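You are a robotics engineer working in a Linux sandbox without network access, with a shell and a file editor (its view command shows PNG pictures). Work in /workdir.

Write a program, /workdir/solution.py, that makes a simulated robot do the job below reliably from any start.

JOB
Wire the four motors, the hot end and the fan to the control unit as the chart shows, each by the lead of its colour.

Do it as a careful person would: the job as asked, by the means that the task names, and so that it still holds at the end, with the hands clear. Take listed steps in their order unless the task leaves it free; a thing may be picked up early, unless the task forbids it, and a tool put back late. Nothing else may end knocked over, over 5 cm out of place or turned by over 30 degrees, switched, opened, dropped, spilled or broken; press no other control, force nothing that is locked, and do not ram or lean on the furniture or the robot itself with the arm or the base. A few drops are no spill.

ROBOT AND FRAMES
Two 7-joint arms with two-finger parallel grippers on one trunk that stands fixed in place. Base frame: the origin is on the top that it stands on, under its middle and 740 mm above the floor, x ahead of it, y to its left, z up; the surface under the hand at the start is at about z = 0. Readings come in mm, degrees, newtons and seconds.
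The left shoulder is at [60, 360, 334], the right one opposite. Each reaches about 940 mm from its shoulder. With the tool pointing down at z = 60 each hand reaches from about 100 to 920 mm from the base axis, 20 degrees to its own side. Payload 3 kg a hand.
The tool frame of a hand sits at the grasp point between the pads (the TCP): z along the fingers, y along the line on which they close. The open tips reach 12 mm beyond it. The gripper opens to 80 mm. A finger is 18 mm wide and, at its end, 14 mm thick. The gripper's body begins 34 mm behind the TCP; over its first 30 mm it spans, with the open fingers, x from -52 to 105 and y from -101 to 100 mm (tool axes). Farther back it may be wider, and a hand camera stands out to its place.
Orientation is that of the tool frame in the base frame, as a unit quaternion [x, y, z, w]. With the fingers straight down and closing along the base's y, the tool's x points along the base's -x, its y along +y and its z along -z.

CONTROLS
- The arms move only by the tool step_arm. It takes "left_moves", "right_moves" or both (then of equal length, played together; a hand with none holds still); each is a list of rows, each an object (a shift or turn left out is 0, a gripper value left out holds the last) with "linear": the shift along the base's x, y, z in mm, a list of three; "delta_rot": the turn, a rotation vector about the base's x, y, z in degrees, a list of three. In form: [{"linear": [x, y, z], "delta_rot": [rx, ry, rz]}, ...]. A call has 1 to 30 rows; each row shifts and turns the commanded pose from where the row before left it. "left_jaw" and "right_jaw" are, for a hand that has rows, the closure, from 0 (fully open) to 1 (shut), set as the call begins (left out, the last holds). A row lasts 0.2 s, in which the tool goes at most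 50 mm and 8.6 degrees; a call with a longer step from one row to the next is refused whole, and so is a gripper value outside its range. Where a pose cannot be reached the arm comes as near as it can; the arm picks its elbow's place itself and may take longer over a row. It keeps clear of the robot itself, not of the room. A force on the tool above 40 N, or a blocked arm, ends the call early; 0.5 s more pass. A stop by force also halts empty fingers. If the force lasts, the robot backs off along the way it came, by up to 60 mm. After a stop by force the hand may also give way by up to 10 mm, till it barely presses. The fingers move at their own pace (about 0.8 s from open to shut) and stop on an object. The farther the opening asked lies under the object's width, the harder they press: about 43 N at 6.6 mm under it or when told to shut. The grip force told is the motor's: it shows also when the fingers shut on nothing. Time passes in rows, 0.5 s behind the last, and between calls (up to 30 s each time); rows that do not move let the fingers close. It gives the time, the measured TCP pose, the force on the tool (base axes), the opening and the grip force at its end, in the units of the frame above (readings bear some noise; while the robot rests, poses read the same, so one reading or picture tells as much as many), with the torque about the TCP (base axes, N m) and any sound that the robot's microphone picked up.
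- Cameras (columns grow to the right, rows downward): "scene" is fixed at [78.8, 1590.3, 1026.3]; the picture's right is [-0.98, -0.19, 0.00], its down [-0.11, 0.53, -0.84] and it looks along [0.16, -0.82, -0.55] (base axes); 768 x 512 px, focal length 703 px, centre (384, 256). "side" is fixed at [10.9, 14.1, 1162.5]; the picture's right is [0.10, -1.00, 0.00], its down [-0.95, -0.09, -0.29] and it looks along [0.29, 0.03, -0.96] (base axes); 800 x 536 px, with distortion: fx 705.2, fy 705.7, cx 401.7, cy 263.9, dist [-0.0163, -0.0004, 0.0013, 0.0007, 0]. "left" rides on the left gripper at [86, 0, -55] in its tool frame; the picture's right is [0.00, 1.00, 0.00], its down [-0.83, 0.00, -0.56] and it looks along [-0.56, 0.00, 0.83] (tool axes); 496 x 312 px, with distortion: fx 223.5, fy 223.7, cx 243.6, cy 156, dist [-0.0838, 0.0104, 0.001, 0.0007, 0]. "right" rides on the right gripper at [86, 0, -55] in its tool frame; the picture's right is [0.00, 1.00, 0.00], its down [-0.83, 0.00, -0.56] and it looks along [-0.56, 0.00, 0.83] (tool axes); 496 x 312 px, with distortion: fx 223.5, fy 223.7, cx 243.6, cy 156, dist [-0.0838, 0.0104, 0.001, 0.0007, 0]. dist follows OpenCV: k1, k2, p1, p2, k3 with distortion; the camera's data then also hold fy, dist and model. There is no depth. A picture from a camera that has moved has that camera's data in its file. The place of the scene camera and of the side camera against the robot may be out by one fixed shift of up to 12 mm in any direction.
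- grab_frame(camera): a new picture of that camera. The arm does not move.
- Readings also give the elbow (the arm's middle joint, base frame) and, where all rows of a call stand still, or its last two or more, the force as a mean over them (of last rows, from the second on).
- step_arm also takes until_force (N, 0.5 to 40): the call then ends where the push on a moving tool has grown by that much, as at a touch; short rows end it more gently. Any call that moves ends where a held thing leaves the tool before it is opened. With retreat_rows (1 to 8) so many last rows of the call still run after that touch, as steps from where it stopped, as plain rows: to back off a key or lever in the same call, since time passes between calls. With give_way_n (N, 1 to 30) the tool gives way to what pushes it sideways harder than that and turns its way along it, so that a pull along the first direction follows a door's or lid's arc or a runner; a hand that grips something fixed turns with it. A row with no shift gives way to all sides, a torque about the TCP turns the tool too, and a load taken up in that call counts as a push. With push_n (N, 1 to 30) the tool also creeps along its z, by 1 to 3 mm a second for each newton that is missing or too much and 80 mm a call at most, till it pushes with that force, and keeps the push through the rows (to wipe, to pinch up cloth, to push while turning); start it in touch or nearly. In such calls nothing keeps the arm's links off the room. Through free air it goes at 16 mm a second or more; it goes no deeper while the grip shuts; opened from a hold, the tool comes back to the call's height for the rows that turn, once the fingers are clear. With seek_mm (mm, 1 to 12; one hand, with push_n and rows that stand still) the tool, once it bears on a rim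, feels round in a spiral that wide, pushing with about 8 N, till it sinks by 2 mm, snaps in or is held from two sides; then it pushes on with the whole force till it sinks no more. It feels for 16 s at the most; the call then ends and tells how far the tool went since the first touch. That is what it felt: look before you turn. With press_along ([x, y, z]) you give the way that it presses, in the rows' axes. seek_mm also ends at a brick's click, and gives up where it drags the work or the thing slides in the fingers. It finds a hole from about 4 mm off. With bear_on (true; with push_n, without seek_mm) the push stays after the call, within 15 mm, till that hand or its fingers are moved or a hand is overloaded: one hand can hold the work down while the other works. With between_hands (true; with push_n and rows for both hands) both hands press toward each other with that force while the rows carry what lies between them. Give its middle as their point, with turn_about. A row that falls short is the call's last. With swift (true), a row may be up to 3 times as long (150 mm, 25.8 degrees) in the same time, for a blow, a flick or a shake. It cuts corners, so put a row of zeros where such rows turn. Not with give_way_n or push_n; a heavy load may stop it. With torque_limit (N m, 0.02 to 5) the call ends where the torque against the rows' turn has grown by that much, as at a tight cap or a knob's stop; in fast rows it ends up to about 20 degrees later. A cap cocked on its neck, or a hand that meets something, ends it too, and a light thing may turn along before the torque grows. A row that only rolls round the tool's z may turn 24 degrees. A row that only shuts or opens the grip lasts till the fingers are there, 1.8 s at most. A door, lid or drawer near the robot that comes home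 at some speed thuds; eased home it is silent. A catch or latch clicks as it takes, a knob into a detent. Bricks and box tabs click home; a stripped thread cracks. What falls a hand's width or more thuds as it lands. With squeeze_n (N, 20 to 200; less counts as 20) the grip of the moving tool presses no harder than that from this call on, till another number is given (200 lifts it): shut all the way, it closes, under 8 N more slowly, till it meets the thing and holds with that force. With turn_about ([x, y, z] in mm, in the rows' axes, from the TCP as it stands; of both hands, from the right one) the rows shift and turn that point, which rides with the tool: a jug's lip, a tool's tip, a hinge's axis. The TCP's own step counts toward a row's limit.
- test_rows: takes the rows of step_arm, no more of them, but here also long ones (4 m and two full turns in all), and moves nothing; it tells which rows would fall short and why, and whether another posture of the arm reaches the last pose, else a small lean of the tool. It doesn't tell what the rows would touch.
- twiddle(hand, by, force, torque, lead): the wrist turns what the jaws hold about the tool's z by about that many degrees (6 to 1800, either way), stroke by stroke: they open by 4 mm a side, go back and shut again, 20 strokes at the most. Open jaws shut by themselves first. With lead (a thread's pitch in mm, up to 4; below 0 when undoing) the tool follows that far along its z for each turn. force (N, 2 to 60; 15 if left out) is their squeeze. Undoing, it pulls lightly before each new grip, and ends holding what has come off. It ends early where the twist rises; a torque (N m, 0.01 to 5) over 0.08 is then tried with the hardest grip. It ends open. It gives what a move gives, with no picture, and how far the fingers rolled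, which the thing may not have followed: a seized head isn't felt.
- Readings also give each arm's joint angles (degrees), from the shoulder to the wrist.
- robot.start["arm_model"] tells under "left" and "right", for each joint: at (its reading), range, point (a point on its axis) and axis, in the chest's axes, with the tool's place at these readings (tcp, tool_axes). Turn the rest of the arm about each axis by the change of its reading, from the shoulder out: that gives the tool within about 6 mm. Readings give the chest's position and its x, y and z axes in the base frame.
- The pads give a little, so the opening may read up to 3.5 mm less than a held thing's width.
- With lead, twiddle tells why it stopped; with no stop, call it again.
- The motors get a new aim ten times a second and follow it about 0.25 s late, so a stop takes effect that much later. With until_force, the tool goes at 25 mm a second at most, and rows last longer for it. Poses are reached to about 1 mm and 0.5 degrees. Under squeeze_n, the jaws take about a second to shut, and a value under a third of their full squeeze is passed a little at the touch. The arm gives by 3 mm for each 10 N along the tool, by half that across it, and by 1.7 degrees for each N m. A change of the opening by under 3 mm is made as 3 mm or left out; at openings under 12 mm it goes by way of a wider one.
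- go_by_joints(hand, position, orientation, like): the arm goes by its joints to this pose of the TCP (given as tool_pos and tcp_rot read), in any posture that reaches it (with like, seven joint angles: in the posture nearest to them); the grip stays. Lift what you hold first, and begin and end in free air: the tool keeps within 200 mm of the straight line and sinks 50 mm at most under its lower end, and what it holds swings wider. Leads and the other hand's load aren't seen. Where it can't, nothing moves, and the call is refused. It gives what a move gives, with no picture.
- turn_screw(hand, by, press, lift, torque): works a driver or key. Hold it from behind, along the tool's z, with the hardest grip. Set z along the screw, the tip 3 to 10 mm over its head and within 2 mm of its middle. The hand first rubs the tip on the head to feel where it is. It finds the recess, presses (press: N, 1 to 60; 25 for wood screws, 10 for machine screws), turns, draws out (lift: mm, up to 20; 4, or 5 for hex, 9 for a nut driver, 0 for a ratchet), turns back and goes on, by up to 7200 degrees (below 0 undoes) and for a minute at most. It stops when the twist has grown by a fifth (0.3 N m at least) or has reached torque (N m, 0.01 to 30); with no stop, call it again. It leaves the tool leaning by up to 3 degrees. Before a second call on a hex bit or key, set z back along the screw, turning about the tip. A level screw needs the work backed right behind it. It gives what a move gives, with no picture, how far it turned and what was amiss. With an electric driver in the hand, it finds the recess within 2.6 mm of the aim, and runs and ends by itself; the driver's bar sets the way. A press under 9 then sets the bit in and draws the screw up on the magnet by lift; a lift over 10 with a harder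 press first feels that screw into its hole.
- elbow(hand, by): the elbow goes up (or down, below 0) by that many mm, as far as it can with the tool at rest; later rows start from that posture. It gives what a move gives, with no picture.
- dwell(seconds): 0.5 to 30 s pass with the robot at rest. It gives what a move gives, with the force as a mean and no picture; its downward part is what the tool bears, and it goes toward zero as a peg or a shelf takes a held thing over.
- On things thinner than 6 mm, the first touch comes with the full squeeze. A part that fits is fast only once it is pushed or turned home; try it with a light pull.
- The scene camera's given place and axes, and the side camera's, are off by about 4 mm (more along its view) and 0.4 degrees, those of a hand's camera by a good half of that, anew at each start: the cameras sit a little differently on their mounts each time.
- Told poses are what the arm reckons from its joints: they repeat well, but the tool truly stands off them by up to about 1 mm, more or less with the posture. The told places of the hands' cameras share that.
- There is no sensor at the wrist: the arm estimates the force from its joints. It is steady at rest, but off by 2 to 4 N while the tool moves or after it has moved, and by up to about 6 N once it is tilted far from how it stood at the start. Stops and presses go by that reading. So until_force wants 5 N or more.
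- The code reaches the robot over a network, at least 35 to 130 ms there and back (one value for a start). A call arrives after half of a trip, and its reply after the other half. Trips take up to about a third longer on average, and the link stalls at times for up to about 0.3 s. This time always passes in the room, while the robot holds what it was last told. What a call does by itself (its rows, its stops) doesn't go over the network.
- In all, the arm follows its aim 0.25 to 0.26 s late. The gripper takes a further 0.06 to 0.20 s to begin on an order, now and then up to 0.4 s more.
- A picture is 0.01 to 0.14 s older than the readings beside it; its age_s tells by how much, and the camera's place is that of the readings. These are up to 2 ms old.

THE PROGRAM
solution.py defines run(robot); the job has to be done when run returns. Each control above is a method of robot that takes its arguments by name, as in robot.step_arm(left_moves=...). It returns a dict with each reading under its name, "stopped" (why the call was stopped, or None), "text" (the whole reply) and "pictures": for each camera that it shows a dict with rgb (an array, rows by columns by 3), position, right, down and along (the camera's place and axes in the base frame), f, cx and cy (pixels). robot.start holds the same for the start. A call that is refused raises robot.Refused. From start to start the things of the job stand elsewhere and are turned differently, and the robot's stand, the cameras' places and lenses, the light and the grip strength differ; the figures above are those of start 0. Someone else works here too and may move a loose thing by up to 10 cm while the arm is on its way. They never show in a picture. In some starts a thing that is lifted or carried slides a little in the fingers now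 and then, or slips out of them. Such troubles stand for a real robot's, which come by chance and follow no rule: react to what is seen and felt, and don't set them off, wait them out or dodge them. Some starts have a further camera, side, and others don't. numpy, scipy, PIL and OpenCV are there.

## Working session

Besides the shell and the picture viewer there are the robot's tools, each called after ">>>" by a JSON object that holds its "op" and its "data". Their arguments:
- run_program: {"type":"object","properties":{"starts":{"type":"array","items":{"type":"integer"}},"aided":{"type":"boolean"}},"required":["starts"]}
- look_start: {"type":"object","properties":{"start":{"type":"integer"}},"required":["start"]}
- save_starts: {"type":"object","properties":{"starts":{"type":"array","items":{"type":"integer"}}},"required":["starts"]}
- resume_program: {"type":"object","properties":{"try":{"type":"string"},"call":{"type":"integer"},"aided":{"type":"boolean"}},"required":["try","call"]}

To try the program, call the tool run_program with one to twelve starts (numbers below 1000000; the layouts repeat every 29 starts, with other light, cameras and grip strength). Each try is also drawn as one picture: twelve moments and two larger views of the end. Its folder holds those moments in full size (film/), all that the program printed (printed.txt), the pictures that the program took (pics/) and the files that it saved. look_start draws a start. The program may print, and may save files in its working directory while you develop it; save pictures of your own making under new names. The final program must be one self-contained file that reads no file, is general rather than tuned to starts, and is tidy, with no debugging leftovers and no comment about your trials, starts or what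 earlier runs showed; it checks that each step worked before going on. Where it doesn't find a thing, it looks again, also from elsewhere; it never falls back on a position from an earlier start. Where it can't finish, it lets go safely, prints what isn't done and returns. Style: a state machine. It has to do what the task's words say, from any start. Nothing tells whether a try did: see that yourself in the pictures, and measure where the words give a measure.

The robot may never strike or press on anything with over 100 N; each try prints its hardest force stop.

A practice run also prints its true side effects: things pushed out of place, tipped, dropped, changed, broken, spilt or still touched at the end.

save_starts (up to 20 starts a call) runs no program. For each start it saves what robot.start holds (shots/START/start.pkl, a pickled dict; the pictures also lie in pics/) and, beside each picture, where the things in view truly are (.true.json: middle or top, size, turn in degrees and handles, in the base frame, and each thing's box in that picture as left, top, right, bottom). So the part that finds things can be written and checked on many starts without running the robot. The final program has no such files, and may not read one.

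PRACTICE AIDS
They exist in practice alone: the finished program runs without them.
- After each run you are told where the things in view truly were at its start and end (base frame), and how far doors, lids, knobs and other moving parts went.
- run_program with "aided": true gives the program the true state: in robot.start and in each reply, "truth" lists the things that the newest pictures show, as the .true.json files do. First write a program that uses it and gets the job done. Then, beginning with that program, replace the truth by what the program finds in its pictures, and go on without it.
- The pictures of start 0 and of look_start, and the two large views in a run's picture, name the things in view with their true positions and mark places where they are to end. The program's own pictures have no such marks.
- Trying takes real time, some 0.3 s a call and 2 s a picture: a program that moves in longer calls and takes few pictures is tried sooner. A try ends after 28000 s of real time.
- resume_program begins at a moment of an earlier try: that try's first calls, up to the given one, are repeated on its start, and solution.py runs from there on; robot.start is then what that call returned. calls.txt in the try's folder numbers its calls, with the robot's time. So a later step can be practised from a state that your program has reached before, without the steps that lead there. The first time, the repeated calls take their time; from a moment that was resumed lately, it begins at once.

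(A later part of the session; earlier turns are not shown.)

```bash
cd /workdir; cat dev/parts/30_view.py dev/parts/32_fit.py dev/parts/34_plugs.py dev/parts/36_survey.py
```

```text
# --------------------------------------------------------------------------- seeing

class View:
    """A hand camera's picture, white-balanced, and the map from the room into it."""

    def __init__(self, picture, shift=0.0):
        self.origin = np.array(picture['position']) + shift
        self.axes = np.array([picture['right'], picture['down'], picture['along']])
        self.focus = np.array([picture['f'], picture.get('fy', picture['f'])])
        self.centre = np.array([picture['cx'], picture['cy']])
        self.dist = picture.get('dist', [0] * 5)
        rgb = picture['rgb'].astype(np.float32) + 1
        pixels = rgb[::4, ::4].reshape(-1, 3)
        grey = pixels[(pixels.min(1) > 0.7 * pixels.max(1)) & (pixels.max(1) < 240)]
        cast = np.median(grey / grey.mean(1, keepdims=True), axis=0) if len(grey) else 1
        self.rgb = (rgb / cast).astype(np.float32)
        self.white = self.rgb.min(2)
        hue = cv2.cvtColor(self.rgb / 255, cv2.COLOR_RGB2HSV)[..., 0]
        off = abs(unwrap(hue - np.array([wire.hue for wire in CHART.values()])[:, None, None]))
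        strength = np.clip((self.rgb.max(2) - self.white) / (self.rgb.max(2) + 20) - 0.1, 0, 1)
        self.tints = dict(zip(COLOURS, ((off == off.min(0)) * (off < 25) * strength).astype(np.float32)))
        # Glare shifts the hue of a plug's band, so bands are matched more loosely than cables.
        self.bands = dict(zip(COLOURS, ((off < 38) * strength).astype(np.float32)))
        self.size = np.array(self.white.shape[::-1])
        self.finger_row = self.centre[1] + 0.26 * self.focus[1]

    def project(self, points):
        local = (points - self.origin) @ self.axes.T
        depth = np.maximum(local[..., 2], 1e-3)
        x, y = (np.clip(local[..., k] / depth, -1.8, 1.8) for k in (0, 1))
        k1, k2, p1, p2, k3 = self.dist
        r2 = x * x + y * y
        gain = 1 + r2 * (k1 + r2 * (k2 + r2 * k3))
        bent = np.stack([x * gain + 2 * p1 * x * y + p2 * (r2 + 2 * x * x),
                         y * gain + p1 * (r2 + 2 * y * y) + 2 * p2 * x * y], -1)
        return bent * self.focus + self.centre

    def shows(self, points):
        """Which points lie in the picture, clear of the part that the fingers may hide?"""
        pixel = self.project(points)
        return ((pixel > 2) & (pixel < [self.size[0] - 3, self.finger_row])).all(-1)

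    def sample(self, image, points):
        """The image's values at a two-dimensional array of points in the room."""
        pixel = self.project(points).astype(np.float32)
        return cv2.remap(image, pixel[..., 0], pixel[..., 1], cv2.INTER_LINEAR, borderMode=cv2.BORDER_REPLICATE)


def spot_unit(view):
    """Find the control unit by its row of white labels. Gives (match from 0 to 1, Rig)."""
    cell, top = 2.0, 59.0
    x, y = np.meshgrid(np.arange(4, 70, cell), np.arange(-104, 105, cell), indexing='ij')
    labels = (abs(x - 21.5) < 11.5) & (abs(y) < 96) & (abs((y % 32) - 16) < 15)
    template = cv2.GaussianBlur(labels.astype(np.float32), (0, 0), 0.8)
    xs, ys = np.arange(-250, 250, cell), np.arange(-450, 450, cell)
    grid = lattice(xs, ys, [top]).reshape(len(xs), len(ys), 3)
    best = (0.0, None)
    for yaw in range(-12, 13, 2):
        points = grid @ turn(yaw).T + at_height(view.origin, 0)
        flat = np.where(view.shows(points), view.sample(view.white, points), 120).astype(np.float32)
        match = cv2.matchTemplate(flat, template, cv2.TM_CCOEFF_NORMED)
        row, column = np.unravel_index(match.argmax(), match.shape)
        if match[row, column] > best[0]:
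            origin = points[row, column] - turn(yaw) @ [x[0, 0], y[0, 0], 0]
            best = (float(match[row, column]), Rig(origin[0], origin[1], yaw))
    return best


def edges(*lines):
    """Points along lines, each given as (one end, other end, the way to its bright side)."""
    points, ways = [], []
    for start, end, way in lines:
        count = max(2, int(np.linalg.norm(np.subtract(end, start)) / 1.5))
        points += list(np.linspace(start, end, count))
        ways += [way] * count
    return np.array([points, ways], float)


def mirrored(model):
    """An edge model together with its mirror image in y."""
    return np.concatenate([model, model * [1, -1, 1]], axis=1)


def edge_match(view, image, model, places, axes, blur, scale=40.0):
    """How well the model's edges show in the image, for each of many poses of the model.
    In a colour image any change counts, whichever side is the brighter."""
    points = places[:, None] + model[0] @ axes.transpose(0, 2, 1)
    ways = model[1] @ axes.transpose(0, 2, 1)
    rays = points - view.origin
    distance = np.linalg.norm(rays, axis=2, keepdims=True)
    across = np.sqrt(np.maximum(1 - ((rays * ways).sum(2, keepdims=True) / distance) ** 2, 0.1))
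    step = ways * blur * distance / view.focus[0] / across
    rise = view.sample(image, points + step) - view.sample(image, points - step)
    if rise.ndim == 3:
        rise = np.linalg.norm(rise, axis=2)
    return (rise / (abs(rise) + scale)).mean(1)


def search(score, guess, spread, rounds=12, count=300):
    """Maximise score(candidates, blur) near guess, from a coarse blur to a fine one."""
    random = np.random.default_rng(0)
    mean, scatter = np.array(guess, float), np.diag(np.square(spread))
    for blur in np.geomspace(3.0, 0.9, rounds):
        candidates = random.multivariate_normal(mean, scatter, count)
        best = candidates[np.argsort(score(candidates, blur))[-count // 8:]]
        mean, scatter = best.mean(0), 0.85 * np.cov(best.T) + 0.3 * scatter
    return mean, float(score(mean[None], 1.2)[0])


def fit_mount(shots):
    """How far a hand's camera sits off its told place, in the tool frame. It is judged by the
    pads of the wide open jaws in shots (view, the tool's place, the tool's axes)."""
    y = 40 + 9.3
    pads = mirrored(edges(([9, y, -4], [9, y, 9], [0, 1, 0]),
                          ([8, y - 1, -5], [-8, y - 1, -5], [0, 1, 0]),
                          ([9, y - 8, 10.3], [9, y - 1, 10.3], [0, 0, 1])))

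    def score(shifts, blur):
        return np.mean([edge_match(view, view.white, pads, tcp - shifts @ axes.T, axes[None], blur)
                        for view, tcp, axes in shots], axis=0)

    guesses = lattice([-3, 3], [0], [-3, 3])
    return max((search(score, guess, [2.5, 2.5, 2.5]) for guess in guesses), key=lambda found: found[1])[0]


def turns(yaws, pitches=0.0, rolls=0.0):
    """As turn, for arrays of angles."""
    angles = np.stack(np.broadcast_arrays(yaws, -pitches, rolls), -1)
    return Rotation.from_euler('ZYX', angles, degrees=True).as_matrix()


def fit_rig(views, rig):
    """Refine the rig's place on the rims of the empty sockets. Gives (match, Rig)."""
    rims = []
    for wire in CHART.values():
        y, z = wire.tongue / 2 + 0.8, 3.0
        rim = mirrored(edges(([0, y, 1 - z], [0, y, z - 1], [0, 1, 0]), ([0, 1, z], [0, y - 1, z], [0, 0, 1]),
                             ([0, 1, -z], [0, y - 1, -z], [0, 0, -1]),
                             ([0, 11, -7], [0, 11, 7], [0, -1, 0])))
        rims += [rim + [[[0, place, SOCKET_Z]], [[0, 0, 0]]] for place in (wire.device, wire.unit)]
    rims = np.concatenate(rims, axis=1)
    seen = [rims[:, view.shows(rig.world(rims[0])) & (abs(rig.local(view.origin)[1] - rims[0, :, 1]) < 130)]
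            for view in views]

    def score(poses, blur):
        return np.mean([edge_match(view, view.white, model, poses * [1, 1, 0], turns(poses[:, 2]), blur)
                        for view, model in zip(views, seen)], axis=0)

    place, match = search(score, [*rig.origin[:2], rig.yaw], [3, 4, 1])
    return match, Rig(*place)


Plug = namedtuple('Plug', 'colour p yaw match pitch roll', defaults=(0.0, 0.0))
PLUG_OUTLINE = lattice(np.arange(-12, 21, 4), [-8, 0, 8], [0])


def evenly(signs):
    """A mean over the last axis that is low where any one of the signs is missing."""
    return np.exp(np.log(np.clip(signs, 0.01, 1)).mean(-1))


def distinct(plugs):
    """The best of these sightings first, without repeats of the same plug."""
    kept = []
    for plug in sorted(plugs, key=lambda plug: -plug.match):
        if all(span(plug.p, other.p) > (28 if plug.colour == other.colour else 12) for other in kept):
            kept.append(plug)
    return kept


def spot_plugs(view, middle, reach, colours=COLOURS):
    """Plugs on the table within reach (x, y) of middle: a pale body, a band, a cable behind."""
    xs, ys = (np.arange(m - r - 30, m + r + 30) for m, r in zip(middle, reach))
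    tops = lattice(xs, ys, [2 * PLUG_Z]).reshape(len(xs), len(ys), 3)
    white = view.sample(view.white, tops)
    shown = view.shows(tops)
    pale = cv2.dilate(cv2.blur(white, (7, 7)), np.ones((15, 15))) > 1.12 * cv2.blur(white, (61, 61))
    usable = np.zeros_like(pale)
    usable[30:-30:2, 30:-30:2] = (pale & ndimage.minimum_filter(shown, 21))[30:-30:2, 30:-30:2]
    yaws = np.arange(-180, 180, 10.0)
    spin = turns(yaws)[:, :2, :2]

    def probe(image, cells, points):
        """The image at points given from the band's middle, for every cell and yaw."""
        offsets = np.rint(np.einsum('aij,pj->api', spin, points)).astype(int)
        return image[cells[:, 0, None, None] + offsets[..., 0], cells[:, 1, None, None] + offsets[..., 1]]

    plugs = []
    for colour in colours:
        stripe = view.sample(view.bands[colour], tops)
        tint = cv2.dilate(view.sample(view.tints[colour], tops), np.ones((5, 5)))
        cells = np.argwhere(usable & (stripe > 0.06))
        if not len(cells):
            continue
        table = np.median(probe(white, cells, lattice([0, 8, 16, 24], [-15, 15])), axis=2, keepdims=True)
        body = evenly(probe(white, cells, np.vstack([lattice([8, 13], [-5, 0, 5]), [[18, 0], [23, 0]]])) / table - 1)
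        band = evenly(probe(stripe, cells, lattice([0], [-6, -2, 2, 6]))
                      - probe(stripe, cells, lattice([8], [-6, -2, 2, 6])).mean(2, keepdims=True))
        cable = evenly(probe(tint, cells, lattice([-12, -17, -22], [0])))
        runs_on = probe(tint, cells, np.array([22 * ahead(a)[:2] for a in range(-110, 111, 20)])).max(2)
        match = np.cbrt(body * band * cable) * (cable > 0.04) * (1 - 0.5 * np.minimum(runs_on / cable, 1))
        while match.max() > 0.1:
            cell, way = np.unravel_index(match.argmax(), match.shape)
            p = at_height(tops[tuple(cells[cell])], PLUG_Z) + 6.5 * ahead(yaws[way])
            plugs.append(Plug(colour, p, yaws[way], float(match.max())))
            match[np.hypot(*(cells - cells[cell]).T) < 26] = 0
    return distinct(plugs)


def spot_again(view, plug, period=360):
    """A plug as a closer view shows it, or None. With a period of 180 it may point either way."""
    for seen in spot_plugs(view, plug.p[:2], (25, 25), [plug.colour]):
        slant = (seen.yaw - plug.yaw + 90) % period - 90
        if abs(slant) < 40:
            return seen._replace(yaw=plug.yaw + slant)
    return None


def spot_cable(view, place):
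    """A place on a lead, moved sideways to where a view from behind shows the lead; or None."""
    shifts = np.arange(-14, 15.0)
    points = place.p + lattice(np.arange(-8, 9, 2), shifts, [0]).reshape(-1, len(shifts), 3) @ turn(place.yaw).T
    profile = view.sample(view.tints[place.colour], points).mean(0)
    if profile.max() < 0.08:
        return None
    return place._replace(p=place.p + np.average(shifts, weights=profile ** 2) * ahead(place.yaw + 90))


# A plug's edges in its own frame, as seen from behind and above: the pale body's and the band's.
BODY_EDGES = mirrored(edges(
    ([-9.7, 0.8, 5.5], [-9.7, 7, 5.5], [-1, 0, 0]), ([-3.1, 0.8, 5.5], [-3.1, 7, 5.5], [1, 0, 0]),
    ([-1, 8, 5.5], [11, 8, 5.5], [0, -1, 0]), ([-12, 8, -4.5], [-12, 8, 4.5], [0, -1, 0]),
    ([-12, 4, -5.3], [-12, 7.1, -5.3], [0, 0, 1]), ([-12, 4.5, -5.3], [-12, 6.5, -5.3], [0, 0, 1]),
    ([19.1, 0.4, 1.8], [19.1, 3.5, 1.8], [-1, 0, 0]), ([19.1, 1, 1.8], [19.1, 3, 1.8], [-1, 0, 0])))
BAND_EDGES = mirrored(edges(
    ([-9.5, 0.8, 5.5], [-9.5, 7, 5.5], [1, 0, 0]), ([-3.2, 0.8, 5.5], [-3.2, 7, 5.5], [-1, 0, 0]),
    ([-9, 8.1, 5.5], [-4, 8.1, 5.5], [0, -1, 0]), ([-19, 3.1, 0], [-13, 3.1, 0], [0, -1, 0])))


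def plug_match(view, colour, places, axes, blur):
    return (0.6 * edge_match(view, view.white, BODY_EDGES, places, axes, blur)
            + 0.4 * edge_match(view, view.bands[colour], BAND_EDGES, places, axes, blur, scale=0.15))


def fit_plug(views, plug, shape=(1, 1, 1)):
    """Refine a plug's pose from views taken behind and above it. If it does not seem to lie
    flat, try the shape that it has when it stands on its edge."""
    def score(poses, blur):
        axes, rise = turns(*poses[:, 3:].T) * shape, poses[:, 2] - PLUG_Z * shape[2]
        lean = np.square(poses[:, 4:] / 75).sum(1) + np.square(rise / np.where(rise < 0, 15, 50))
        return np.mean([plug_match(view, plug.colour, poses[:, :3], axes, blur) for view in views], 0) - lean

    found, match = search(score, [*plug.p, plug.yaw, 0, 0], [2.5, 2.5, 1.5, 6, 6, 6], rounds=16)
    fits = [Plug(plug.colour, found[:3], found[3], match, *found[4:])]
    if match < 0.45 and shape[1] == 1:
        fits.append(fit_plug(views, plug, shape=(1, 11 / 16, 16 / 11)))
    return max(fits, key=lambda fit: fit.match)


def most_beyond(image, sense):
    """For each pixel, the image's highest value in an arc a little below (1) or above (-1) it."""
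    down, right = np.mgrid[-21:22, -21:22]
    reach = np.hypot(down, right)
    arc = (reach > 14) & (reach < 21.5) & (sense * down > 0.42 * reach)
    return cv2.dilate(image, arc.astype(np.uint8), borderValue=0)


def leans(plug):
    """Does a bend in its cable keep this hanging plug from pointing down?"""
    return abs(plug.pitch + 90) > 22


def spot_hanging(views, plug):
    """The band of a plug that hangs near this one: where all views show the lead's colour ending thickly."""
    shifts = np.arange(-110, 111, 2.5)
    places = plug.p + lattice(shifts, shifts, shifts).reshape(-1, len(shifts), 3)
    signs = []
    for view in views:
        blob = cv2.GaussianBlur(view.bands[plug.colour], (0, 0), 2.2)
        ends = (blob - most_beyond(blob, 1)) * np.minimum(most_beyond(view.tints[plug.colour], -1) / 0.2, 1)
        signs.append(view.sample(ends, places) * view.shows(places))
    return places.reshape(-1, 3)[evenly(np.stack(signs, -1)).argmax()]


# A hanging plug with its corner at +y, +z towards the camera: the band round two faces, the
# body's outline, and the sleeve and the cable as they show from straight above.
ACROSS = np.array([0, 0.82, -0.57])
RING_EDGES = edges(*(((x, y0, z0), (x, y1, z1), (way, 0, 0)) for x, way in [(-9.6, 1), (-3.2, -1)]
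                     for y0, z0, y1, z1 in [(-6.5, 5.6, 7.5, 5.6), (8.1, 4.5, 8.1, -2)]),
                   *(((-8.5, y, z), (-4.5, y, z), -np.sign(y) * ACROSS) for y, z in [(-8.1, 5.6), (8.1, -5.6)] * 4))
FLANK_EDGES = edges(*(((-1, y, z), (11, y, z), ACROSS) for y, z in [(-8, 5.5), (8, -5.5)]))
STEM_EDGES = mirrored(edges(([-19, 3.1, 0], [-14, 3.1, 0], [0, -1, 0]), ([-30, 2, 0], [-22, 2, 0], [0, -1, 0])))


def fit_hanging(views, plug):
    """Refine a hanging plug's pose. It may be twisted any way, and lean to a side as well."""
    def match(view, places, axes, blur):
        band, rays = view.bands[plug.colour], view.origin - places
        cornered = axes * np.where(np.einsum('nij,ni->nj', axes, rays) * [0, 1, 1] < 0, -1, 1)[:, None]
        sideways = np.cross(rays, axes[..., 0])
        facing = np.stack([axes[..., 0], sideways / np.linalg.norm(sideways, axis=1)[:, None], 0 * rays], -1)
        return (0.55 * edge_match(view, band, RING_EDGES, places, cornered, blur, scale=0.15)
                + 0.3 * edge_match(view, band, STEM_EDGES, places, facing, blur, scale=0.15)
                + 0.15 * edge_match(view, view.rgb, FLANK_EDGES, places, cornered, blur))

    def score(poses, blur):
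        axes = turns(poses[:, 3], poses[:, 4]) @ turns(poses[:, 5])
        doubt = 0.015 * np.tanh(np.square((poses[:, 4:] - [-90, 0]) / 20)).sum(1)
        return np.mean([match(view, poses[:, :3], axes, blur) for view in views], 0) - doubt

    found, match = search(score, [*plug.p, plug.yaw, plug.pitch, plug.roll], [3, 3, 2, 15, 12, 12], rounds=18)
    return Plug(plug.colour, found[:3], found[3], match, *found[4:])


def find_hanging(views, expected):
    """A hanging plug, as expected or else twisted, or leaning on a bent cable."""
    band = spot_hanging(views, expected)

    def fit(yaw, pitch):
        return fit_hanging(views, expected._replace(p=band + 6.4 * turn(yaw, pitch)[:, 0], yaw=yaw, pitch=pitch))

    plug = fit(expected.yaw, expected.pitch)
    if leans(expected):
        plug = max(plug, fit_hanging(views, expected), key=lambda plug: plug.match)
    for twist, lean in [(-55, 0), (55, 0), *product((-45, 0, 45, 90), (-50, 50))]:
        if lean and plug.match > 0.55:
            break
        other = fit(expected.yaw + twist, lean - 90)
        plug = other if other.match > plug.match + 0.02 else plug
    return plug


def fit_seated(view, colour, seat, yaw):
    """A plug at its socket, found by how far it stands out and how it is cocked."""
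    poses = lattice(np.arange(-12, 2, 0.5), np.arange(-2, 2.1, 0.5), [-1.5, -0.5], [-4, -2, 0, 2, 4])
    places = seat + poses[:, :3] @ turn(yaw).T
    matches = plug_match(view, colour, places, turns(yaw + poses[:, 3]), 1.2)
    return Plug(colour, places[matches.argmax()], yaw, matches.max())


# What shows of a plug between the pads: the band's edges, and the two ends against the room.
HELD_BAND = mirrored(edges(([-9.6, 0.7, 5.5], [-9.6, 6.5, 5.5], [1, 0, 0]), ([-3.2, 0.7, 5.5], [-3.2, 6.5, 5.5], [-1, 0, 0]),
                           ([-17, 3.1, 0], [-13, 3.4, 0], [0, -1, 0])))
HELD_ENDS = mirrored(edges(([-12, 4, -5.3], [-12, 7, -5.3], [0, 0, 1]), ([-12, 4.7, -5.3], [-12, 6.3, -5.3], [0, 0, 1]),
                           ([11.8, 4.6, 5.5], [11.8, 6.8, 5.5], [1, 0, 0]), ([19.1, 0.5, 1.8], [19.1, 3, 1.8], [1, 0, 0])))


def fit_held(view, held, tcp, frame):
    """A held plug's pose in the hand's upright frame (x ahead, z up), from the last one known.
    One picture tells little about the depth, so the plug is taken to have kept that."""
    ray = (tcp + frame @ held.p - view.origin) @ frame
    ray /= np.linalg.norm(ray)

    def score(poses, blur):
        places, axes = tcp + poses[:, :3] @ frame.T, frame @ turns(poses[:, 3], poses[:, 4])
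        doubt = (np.square([(poses[:, :3] - held.p) @ ray / 8, poses[:, 1] / 12, poses[:, 3] / 40]).sum(0)
                 + 0.06 * np.tanh(abs(poses[:, 4] - held.pitch) / 8))
        return (0.6 * edge_match(view, view.bands[held.colour], HELD_BAND, places, axes, blur, scale=0.15)
                + 0.4 * edge_match(view, view.rgb, HELD_ENDS, places, axes, blur) - doubt)

    found, match = search(score, [*held.p, 0, held.pitch], [2.5, 0.7, 2.5, 1.5, 7], rounds=18, count=400)
    return Plug(held.colour, found[:3], found[3], match, found[4])


class Survey:
    """The leads as overview pictures show them: cables as points, loose plugs, seated plugs."""

    def __init__(self, views, rig, seated):
        self.views, self.rig = views, rig
        xs, ys = np.arange(-390, 160, 2.0), np.arange(-610, 611, 2.0)
        local = lattice(xs, ys, [3]).reshape(len(xs), len(ys), 3)
        grid = rig.world(local)
        ranges = np.array([np.where(view.shows(grid), np.linalg.norm(grid - view.origin, axis=2), np.inf)
                           for view in views])
        table = np.isfinite(ranges.min(0)) & ((local[..., 0] < -4) | (abs(local[..., 1]) > rig.HALF_LENGTH + 10))
        tints = np.array([np.choose(ranges.argmin(0), [view.sample(view.tints[colour], grid) for view in views])
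                          for colour in COLOURS])
        self.cables, self.breaks, self.obstacles = {}, {}, {}
        for colour, tint in zip(COLOURS, tints):
            pieces, _ = ndimage.label(table & (tint > 0.1) & (tint == tints.max(0)), np.ones((3, 3)))
            lengths = np.array([0] + [2 * np.hypot(*pieces[box].shape) for box in ndimage.find_objects(pieces)])
            cable = lengths[pieces] > 14
            eyes = np.array([view.origin for view in views])[ranges.argmin(0)[cable]]
            self.cables[colour] = self.raised(grid[cable], eyes, [end for end in ENDS if (colour, end) in seated], colour)
            self.breaks[colour] = max((lengths > 32).sum() - 1, 0)      # where other leads lie over it
        sightings = distinct([plug for view in views
                              for plug in spot_plugs(view, (rig.origin[0] - 130, view.origin[1]), (250, 400))
                              if plug.match > 0.17 and not self.is_at_socket(view, plug)])
        self.plugs = {colour: [plug for plug in sightings if plug.colour == colour][:3] for colour in COLOURS}

    def raised(self, points, eyes, ends, colour):
        """A cable's points, slid up along their lines of sight where it rises to a socket."""
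        for end in ends:
            distance = np.linalg.norm((points - self.rig.seat(colour, end))[:, :2], axis=1)
            z = np.maximum(np.interp(distance, [45, 130], [SOCKET_Z, 0]), points[:, 2])
            points = eyes + (points - eyes) * ((eyes[:, 2] - z) / (eyes[:, 2] - points[:, 2]))[:, None]
        return points

    def is_at_socket(self, view, plug):
        """Is this sighting a plug in one of its sockets, mistaken for one on the table?"""
        raised = view.origin + (plug.p - view.origin) * (view.origin[2] - SOCKET_Z) / (view.origin[2] - PLUG_Z)
        return abs(unwrap(plug.yaw - self.rig.yaw)) < 40 and any(
            span(raised, self.rig.seat(plug.colour, end)) < 14 for end in ENDS)

    def shows_empty(self, colour, end):
        """Is the place in front of this socket in view, without the band of its plug?"""
        shifts = lattice(np.arange(-4, 5), np.arange(-4, 5), [0])[:, None]
        band = self.rig.seat(colour, end) + (shifts + lattice([-6.4], [-5, 0, 5], [PLUG_Z])) @ self.rig.axes.T
        return max((view.sample(view.bands[colour], band).min(1).max()
                    for view in self.views if view.shows(band).all()), default=1) < 0.16

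    def stations(self, colour, start, distances):
        """Follow a cable from start. Gives (distance, the place there as a plug that points back)."""
        points = np.vstack([start, self.cables[colour]])
        tree = cKDTree(points[:, :2])
        along = dijkstra(tree.sparse_distance_matrix(tree, 22), indices=0)
        for distance in distances:
            near, far = (points[abs(along - distance - offset) < 4] for offset in (-8, 8))
            if len(near) and len(far):
                near, far = near.mean(0), far.mean(0)
                yield distance, Plug(colour, (near + far) / 2, bearing(near - far), 1)

    def room(self, points, colour, cables=COLOURS):
        """The distance, up to 60, from the points to the other leads' plugs and to these of their cables."""
        if (colour, cables) not in self.obstacles:
            things = [np.full((1, 3), 1e4)]
            for other in COLOURS:
                if other != colour:
                    things += [plug.p + PLUG_OUTLINE @ turn(plug.yaw).T for plug in self.plugs[other]]
                    things += [self.cables[other]] * (other in cables)
            self.obstacles[colour, cables] = cKDTree(np.vstack(things)[:, :2])
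        return min(60.0, self.obstacles[colour, cables].query(np.reshape(points, (-1, 3))[:, :2])[0].min())
```

```bash
cd /workdir; cat dev/parts/40_plan.py; cat dev/sumr.sh dev/lg.sh
```

```text
# --------------------------------------------------------------------------- planning

# A grip: how far behind and above the plug's middle the tool is, how far it is tilted, the
# jaws' opening on the way down, and how far they stand askew to the plug.
Grip = namedtuple('Grip', 'back above tilt opening slant', defaults=(26, 0))
# A task, of one of these kinds:
#   'pick'    grip the plug and lift its lead along path, to wire it
#   'pinch'   the same by any place on the lead, given as a plug that points the way the hand does
#   'unplug'  the same by a plug that has to be drawn out of a socket first
#   'sweep'   push the cable along path
#   'drag'    press on a plug and draw it along path
#   'press'   press the plug home
# A lead that is lifted, but not to wire it, is laid down out of the way.
Task = namedtuple('Task', 'kind arm colour path plug grip to_wire', defaults=(None, None, None, False))

SWEEP_Z = 14.0                  # the tool's height with the finger tips just off the table
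DRAG_Z = 23.0                   # the same with the finger tips on a plug
STAND_OFF = 24                  # how far before its seat a plug is lined up
MOST_TILT = 21                  # tilted farther, the hand's camera would come near the table
SPREAD = 265                    # between the hands while each has one plug of a lead


def cheapest(option):
    """The key to sort options by; each begins with its cost."""
    return option[0]


def end_for(arm, colour):
    """The hand on the device's side plugs a lead in there, the other one at the control unit."""
    return 'device' if arm.name == CHART[colour].hand else 'unit'


def least_tilt(colour, end):
    """The hot end and the fan stand so high that the hand has to lean back from them."""
    return 12.0 if end == 'device' and CHART[colour].tongue < 12 else 0.0


def approach(arm, plug, grip):
    """The poses on the way down to a plug: two to look from, one just above it, the grasp."""
    yaw = unwrap(plug.yaw + grip.slant, arm.easy_yaw(plug.p))
    tilt = min(grip.tilt + np.clip(plug.pitch, -6, 12), MOST_TILT)
    grasp = Pose(plug.p - grip.back * ahead(yaw) + grip.above * UP, yaw, tilt)
    return [arm.outward(grasp.shifted(110 * UP), 45), arm.outward(grasp.shifted(38 * UP), 18),
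            grasp.shifted(22 * UP), grasp]


def hanger(arm, behind=0, sense=1):
    """Where a hand holds a lead up for the other one. It has the lead this far behind a plug,
    and points the same way as that plug (sense 1) or the other way (-1)."""
    return Pose(np.array([370, arm.side * 250, 700 - behind]), sense * arm.side * 90)


def dangling(catcher, colour):
    """Where the lower plug should hang then, with its top towards the hand that is to catch it."""
    return Plug(colour, np.array([370, -catcher.side * 180, 370]), catcher.side * 78, 1, -90)


def facing(plug, yaw):
    """A hanging plug can be taken from either face. Tell its pose by the one that looks most
    nearly along yaw or, if it leans, by the one that looks down."""
    other = plug._replace(yaw=plug.yaw + 180, pitch=-180 - plug.pitch, roll=-plug.roll)
    best = min(plug, other, key=lambda face: face.pitch if leans(face) else abs(unwrap(face.yaw - yaw)))
    return best._replace(yaw=unwrap(best.yaw, yaw))


def catching(arm, colour):
    """The grip for a plug that hangs."""
    return Grip(8, 9.5, 10, 44) if least_tilt(colour, end_for(arm, colour)) else Grip(4, 9.5, 0, 44)


def reaching(arm, plug, distance=0.0):
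    """The level hand's pose to catch a hanging plug, drawn back by this distance."""
    grip = catching(arm, plug.colour)
    return Pose(plug.p + turn(plug.yaw, plug.pitch) @ [-grip.back, 0, grip.above + distance],
                plug.yaw, plug.pitch + grip.tilt)


def in_hand(colour, grip):
    """A plug's pose in the hand's upright frame when it is held with this grip."""
    return Plug(colour, turn(0, -grip.tilt) @ [grip.back, 0, -grip.above], 0.0, 1.0, -grip.tilt)


def docking(arm, held):
    """The poses that bring a held plug over its socket, before it and home."""
    rig, end = arm.rig, end_for(arm, held.colour)
    tilt = np.clip(-held.pitch, least_tilt(held.colour, end), MOST_TILT)
    tongue = held.p + turn(0, held.pitch) @ [TONGUE, 0, 0]
    home = Pose(rig.seat(held.colour, end) + TONGUE * ahead(rig.yaw) - turn(rig.yaw, tilt) @ tongue, rig.yaw, tilt)
    before = home.shifted(-STAND_OFF * ahead(rig.yaw))
    return [Pose(before.p + 55 * UP, rig.yaw), before, home]


def abreast(arm, held):
    """The way of both hands, side by side, that brings this one's plug down over its socket."""
    over = docking(arm, held)[0]
    beside = Pose(over.p + turn(over.yaw) @ [-10, -arm.side * SPREAD, 0], over.yaw)
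    return [(over.shifted(90 * UP), beside.shifted(90 * UP)), (over, beside)]


class Record:
    """What has been done to a lead so far."""

    def __init__(self):
        self.seated = set()     # the ends at which it is plugged in
        self.tried = []         # the places at which it has been taken or pushed
        self.sweeps = 0
        self.shelved = False    # has it been laid out of the way?
        self.tugged = False     # has another lead been drawn out from under it, close to a plug?


class Planner:
    """Chooses the next task from a survey. Every move is tried on the arm's model first."""

    def __init__(self, survey, arms, records):
        self.survey, self.rig, self.arms, self.records = survey, survey.rig, arms, records

    def next_task(self):
        options = [option for colour in COLOURS for option in self.options(colour)]
        holds = {task.colour: task.plug for _, task in sorted(options, key=cheapest, reverse=True)}
        options = [(cost + task.to_wire * sum(self.burial(task.colour, other, holds.get(other)) for other in self.loose()), task)
                   for cost, task in options]
        print('  options', [(round(c), t.colour, t.arm.name[0], t.kind + '_' * (not t.to_wire)) for c, t in sorted(options, key=lambda o: o[0])])  #DBG
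        for c, t in sorted(options, key=lambda o: o[0])[:1]: print('  plan', t.arm.name, t.colour, t.kind + '_' * (not t.to_wire), round(c), t.plug and (t.plug.p[:2].round(), round(t.plug.yaw)), t.grip, t.path[-1].p[2].round(), round(t.path[-1].yaw))  #DBG
        return min(options, key=cheapest)[1] if options else None

    def options(self, colour):
        """What can be done for a lead, as (cost, task). One that is left half wired is begun
        afresh. Then come those near the rig that have to be moved, before any wiring lies over
        them, and then the others: those on top and those near the rig first."""
        record, cable = self.records[colour], self.survey.cables[colour]
        if len(record.seated) == 1:
            yield from self.unplug(colour)
        if record.seated or not len(cable):
            return
        plugs = sorted(self.survey.plugs[colour], key=lambda plug: self.setbacks(colour, plug.p) / 1500 - plug.match)[:2]
        depth = -self.rig.local(cable)[:, 0].mean()
        base = 0.3 * depth + 60 * min(self.survey.breaks[colour], 2)
        trouble, task = self.easiest(self.takes(colour, plugs))
        if not task:
            base -= 700 * (depth < 150)
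            trouble, task = self.easiest(self.slanted_takes(colour, plugs))
        if task:
            yield base + trouble, task
            if not record.shelved and any(self.burial(other, colour) > 420 for other in self.loose()):
                yield base + trouble + 420, task._replace(to_wire=False)
        if not task or trouble > 210:
            push = self.pushing('sweep', colour, self.strokes(colour, plugs))
            if not task and not push:
                push = self.pushing('drag', colour, self.drags(plugs))
            if push:
                yield base + 330 + 200 * record.sweeps, push

    # ---- what is in the way

    def encloses(self, colour, points, margin):
        """Will one of the points lie in the loop that this lead makes once it is wired?"""
        wire, (x, y, _) = CHART[colour], self.rig.local(points).T
        width = abs(wire.device - wire.unit)
        across = (y - (wire.device + wire.unit) / 2) / (width / 2 + 20 + margin)
        return bool((np.hypot(across, x / (186 - 0.27 * width + margin)) < 1).any())

    def burial(self, upper, lower, hold=None):
        """A cost for wiring a lead that will lie over another one, or round the place to take
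        that one by. A lead that is drawn out from under a wired one may catch, most of all on a plug."""
        cable = self.survey.cables[lower]
        if upper == lower or not len(cable):
            return 0
        nearest = min(np.hypot(*(cable - self.rig.seat(upper, end))[:, :2].T).min() for end in ENDS)
        return (np.interp(nearest, [25, 80], [700, 130]) * self.encloses(upper, cable, 0)
                + 100 * bool(hold and self.encloses(upper, hold.p, 25)))

    def wired(self):
        return tuple(colour for colour in COLOURS if self.records[colour].seated)

    def loose(self):
        return tuple(colour for colour in COLOURS if not self.records[colour].seated)

    def is_trapped(self, colour):
        """Does a lead that is plugged in lie across this one?"""
        return self.survey.room(self.survey.cables[colour], colour, cables=self.wired()) < 10

    def is_pinned(self, plug):
        """Does another lead lie across the plug or its tongue?"""
        return self.survey.room(plug.p + lattice(np.arange(-8, 21, 4), [-3, 3], [0]) @ turn(plug.yaw).T, plug.colour) < 4

    def setbacks(self, colour, place):
        """A cost for trying again what has been tried at this place."""
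        return 110 * sum(span(place, earlier) < 25 for earlier in self.records[colour].tried)

    def finger_room(self, plug, cables=COLOURS, opening=26):
        """How far the open fingers would stay from the other leads at this plug."""
        prints = lattice([-13, -4, 5], np.outer([-1, 1], np.linspace(6, opening / 2 + 14, 4)).ravel(), [0])
        return self.survey.room(plug.p + prints @ turn(plug.yaw).T, plug.colour, cables)

    def crowding(self, plug):
        """A cost for other plugs or cables under the fingers, and for a cable across the plug."""
        return 400 * (self.finger_room(plug, cables=()) < 3) + 120 * self.is_pinned(plug) + 25 * (self.finger_room(plug) < 5)

    # ---- taking a lead

    def lifting(self, kind, arm, hold, grip, behind=0, sense=1):
        """The task to peel a lead off the table, straight up from its middle, and let it hang."""
        cable, last = self.survey.cables[hold.colour], hanger(arm, behind, sense)
        middle = cable.mean(0) if len(cable) else hold.p
        top = Pose(at_height([max(middle[0], 320), middle[1]], 450), 0.7 * approach(arm, hold, grip)[0].yaw + 0.3 * last.yaw)
        return Task(kind, arm, hold.colour, [arm.outward(top, radius=430), last], hold, grip, True)

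    def grips(self, plug, end):
        """The grips to try, the last one for a plug close to the rig. A tilted hand takes a plug
        by its rear, and any hand takes it higher up where a cable lies beside it."""
        above = 11.5 if self.finger_room(plug) < 5 else 10.3
        return [Grip(9, above, 9) if least_tilt(plug.colour, end) else Grip(2, above, 0), Grip(8, above, 15)]

    def pinches(self, colour, plug):
        """Where a lead could be pinched: (how far behind this plug, the place as a plug that
        points that way, the grip). A cable is pinched only where no other one lies near it."""
        if self.crowding(plug) < 100:
            yield 0, plug, Grip(0, 10.5, 0)
        for behind, place in self.survey.stations(colour, plug.p, range(35, 130, 15)):
            if self.finger_room(place, opening=16) > 3:
                yield behind, place, Grip(0, 10.5, 0, 16)

    def takes(self, colour, plugs):
        """All ways (cost, task) to take a lead. The best is by a plug, with a grip to plug it in."""
        for plug in plugs:
            for arm in self.arms.values():
                cost = self.crowding(plug) + self.setbacks(colour, plug.p) + 0.05 * abs(span(plug.p, arm.shoulder) - 480)
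                for rank, grip in enumerate(self.grips(plug, end_for(arm, colour))):
                    yield cost + 20 * rank, self.lifting('pick', arm, plug, grip)
            for behind, place, grip in self.pinches(colour, plug):
                cost = 130 + 0.4 * behind + self.setbacks(colour, place.p) - min(self.finger_room(place, opening=grip.opening), 15)
                for arm, sense in product(self.arms.values(), (1, -1)):
                    hold = place._replace(yaw=place.yaw + 90 - 90 * sense)
                    yield cost + 10 * (sense < 0), self.lifting('pinch', arm, hold, grip, behind, sense)

    def slanted_takes(self, colour, plugs):
        """Ways (cost, task) to pinch a plug to which the hand cannot stand square."""
        for plug, slant in product(plugs, (20, -20, 35, -35)):
            if self.finger_room(plug._replace(yaw=plug.yaw + slant), opening=40) > 3:
                for arm, sense in product(self.arms.values(), (1, -1)):
                    hold = plug._replace(yaw=plug.yaw + 90 - 90 * sense)
                    yield (350 + abs(slant) + self.setbacks(colour, plug.p),
                           self.lifting('pinch', arm, hold, Grip(0, 10.5, 0, 40, slant), 0, sense))

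    def easiest(self, options):
        return next((option for option in sorted(options, key=cheapest) if self.can_take(option[1])), (0, None))

    @staticmethod
    def feasible(arm, down, onward, margin=4.0):
        """Can the arm get to the first pose of down, go down, and go on from there?"""
        joints = arm.entry(down)
        return arm.can_glide(joints, [*down, *onward], margin) and arm.route((arm.pose, arm.joints), (down[0], joints))

    def can_take(self, task):
        down = approach(task.arm, task.plug, task.grip)
        return task.arm.fits(down[-1], 4) and self.feasible(task.arm, down, down[2::-2] + task.path)

    def unplug(self, colour):
        """The way (cost, task) to take a lead by the one plug that is in its socket."""
        end, = self.records[colour].seated
        arm = next(arm for arm in self.arms.values() if end_for(arm, colour) == end)
        plug = Plug(colour, arm.rig.seat(colour, end), arm.rig.yaw, 1)
        task = self.lifting('unplug', arm, plug, Grip(8, 10.3, least_tilt(colour, end), 21))
        if self.can_take(task):
            yield 4 * self.setbacks(colour, plug.p) - 1000, task

    def lane(self, task):
        """The way to lay a hanging lead down where it has most room, beyond the wiring's loops."""
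        arm, sense, ways = task.arm, int(np.sign(task.path[-1].yaw * task.arm.side)), []
        for depth, y in lattice([155, 185, 215, 245], range(0, 201, 50)):
            first, last = [np.array([self.rig.origin[0] - depth, arm.side * y, 0]) for y in (y, y - 280)][::sense]
            cost = (max(200 - depth, 0) - min(self.survey.room(last, task.colour), 45)
                    - min(self.survey.room(np.linspace(first, last, 25), task.colour), 20))
            ways.append((cost, [Pose(at_height(p, z), -90 * arm.side)
                                for p, z in [(first, 480), (first, 330), (last, 50), (last, 18)]]))
        for _, way in sorted(ways, key=cheapest):
            if self.feasible(arm, way, []):
                return way
        raise Setback(f'there is no place to lay the {task.colour} lead down')

    # ---- pushing a lead to where it can be taken

    def slack(self, place):
        """How far a plug there would be inside the area where it is easy to take, up to 30."""
        x, y, _ = self.rig.local(place)
        return min(*(span(place, arm.shoulder) - 310 for arm in self.arms.values()),
                   max(-110 - x, abs(y) - 400), y - Rig.WALL - 60, place[0] - 190, 30)

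    def strokes(self, colour, plugs):
        """Strokes (cost, from, to) across a cable that would draw a plug to the open table.
        They keep off the leads that are plugged in."""
        fixed = cKDTree(np.vstack([np.full((1, 3), 1e4), *(self.survey.cables[other] for other in self.wired())])[:, :2])
        everything = cKDTree(np.vstack(list(self.survey.cables.values()))[:, :2])
        for point in self.survey.cables[colour][::7]:
            plug = min((plug.p for plug in plugs), key=lambda p: span(p, point), default=point)
            behind = span(point, plug)
            for sense, gap in lattice([-1, 1], [9, 12, 17, 24, 40]):
                way = sense * ahead(self.rig.yaw)
                start = at_height(point - gap * way, SWEEP_Z)
                prints = start + lattice([-9, -2, 5], [-14, -7, 0, 7, 14], [0]) @ turn(bearing(way)).T
                room = everything.query(prints[:, :2])[0].min()
                if room < 1.5 or self.survey.room(prints, None, cables=()) < 3:
                    continue
                cost = 0.3 * abs(behind - 80) + 40 * (behind < 35) - 6 * min(room, 9) + 0.2 * gap + self.setbacks(colour, start)
                for length in (35, 55, 80, 110, 140):
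                    line = np.linspace(start, start + (gap + length - 10) * way, 15)
                    if fixed.query(line[:, :2])[0].min() < 28:
                        break
                    drawn = plug + np.clip(1.05 - behind / 400, 0.3, 1) * length * way
                    dragged = 15 * (self.survey.room(line, colour) < 14) + 40 * (self.survey.room(line, colour, cables=()) < 30)
                    yield cost + dragged - 1.5 * self.slack(drawn) + 0.1 * length, start, line[-1]

    def drags(self, plugs):
        """Strokes (cost, from, to) on top of a plug, for a lead that the fingers cannot get behind."""
        seats = [self.rig.seat(colour, end) for colour in self.wired() for end in ENDS]
        for plug, yaw in product(plugs, range(0, 360, 30)):
            start = at_height(plug.p, DRAG_Z)
            line = np.linspace(start, start + 55 * ahead(yaw), 6)
            if plug.match > 0.22 and all(span(seat, point) > 40 for seat in seats for point in line):
                yield self.setbacks(plug.colour, start) - self.slack(line[-1]) - self.survey.room(line, plug.colour), start, line[-1]

    def pushing(self, kind, colour, strokes):
        """The task for the best of these strokes that can be made with shut fingers, or None."""
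        strokes = [(cost + 30 * (arm.name != CHART[colour].hand), arm, start, end)
                   for cost, start, end in strokes for arm in self.arms.values()
                   if 240 < span(start, arm.shoulder) < 790 and 295 < span(end, arm.shoulder) < 790]
        for _, arm, start, end in sorted(strokes, key=cheapest):
            for yaw, tilt, margin in [(0, 0, 4), (0, 13, 4), (0, MOST_TILT, 2), (-30, 0, 2), (-90, 0, 4), (0, -22, 4)]:
                low = Pose(start + 0.14 * abs(tilt) * UP, self.rig.yaw + yaw * arm.side, tilt)
                stop = Pose(end, low.yaw)
                down = [arm.outward(low.shifted(110 * UP), 45), low.shifted(28 * UP), low]
                if arm.fits(low, margin) and arm.fits(stop, 4) and self.feasible(arm, down, [stop, stop.shifted(25 * UP)], margin):
                    return Task(kind, arm, colour, down + [stop])
        return None
#!/bin/bash
# one line a start: sumr.sh RUN
for d in /workdir/runs/$1_start*; do
  f=$d/log.txt
  echo "$(basename $d): $(grep '^finish' $f | cut -c8-60) | tasks $(grep -c '^  plan' $f) pinch $(grep -c '^  plan.* pinch' $f) sweep $(grep -c '^  plan.* sweep' $f) unplug $(grep -c unplugged $f) hang $(grep -c ' hang ' $f) turn $(grep -c ' turned ' $f) seek $(grep -c ' seek ' $f) press $(grep -c ' press ' $f) fb $(grep -c fallback $f) setbacks $(grep -c ^Setback $f) | $(tail -1 $f | cut -c1-50)"
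done
#!/bin/bash
# compact log: lg.sh RUN_startS [grep pattern]
sed 's/Pose(p=array//g; s/array//g; s/stopped in row [0-9]* ([a-z]* hand): //; s/Grip(back=//; s/above=//; s/tilt=//g' /workdir/runs/$1/log.txt | sed 's/grasp \[[^]]*\] \[[^]]*\]/grasp/' | grep -v '^    open' | grep "${2:-.}" | cut -c1-${3:-150}
```

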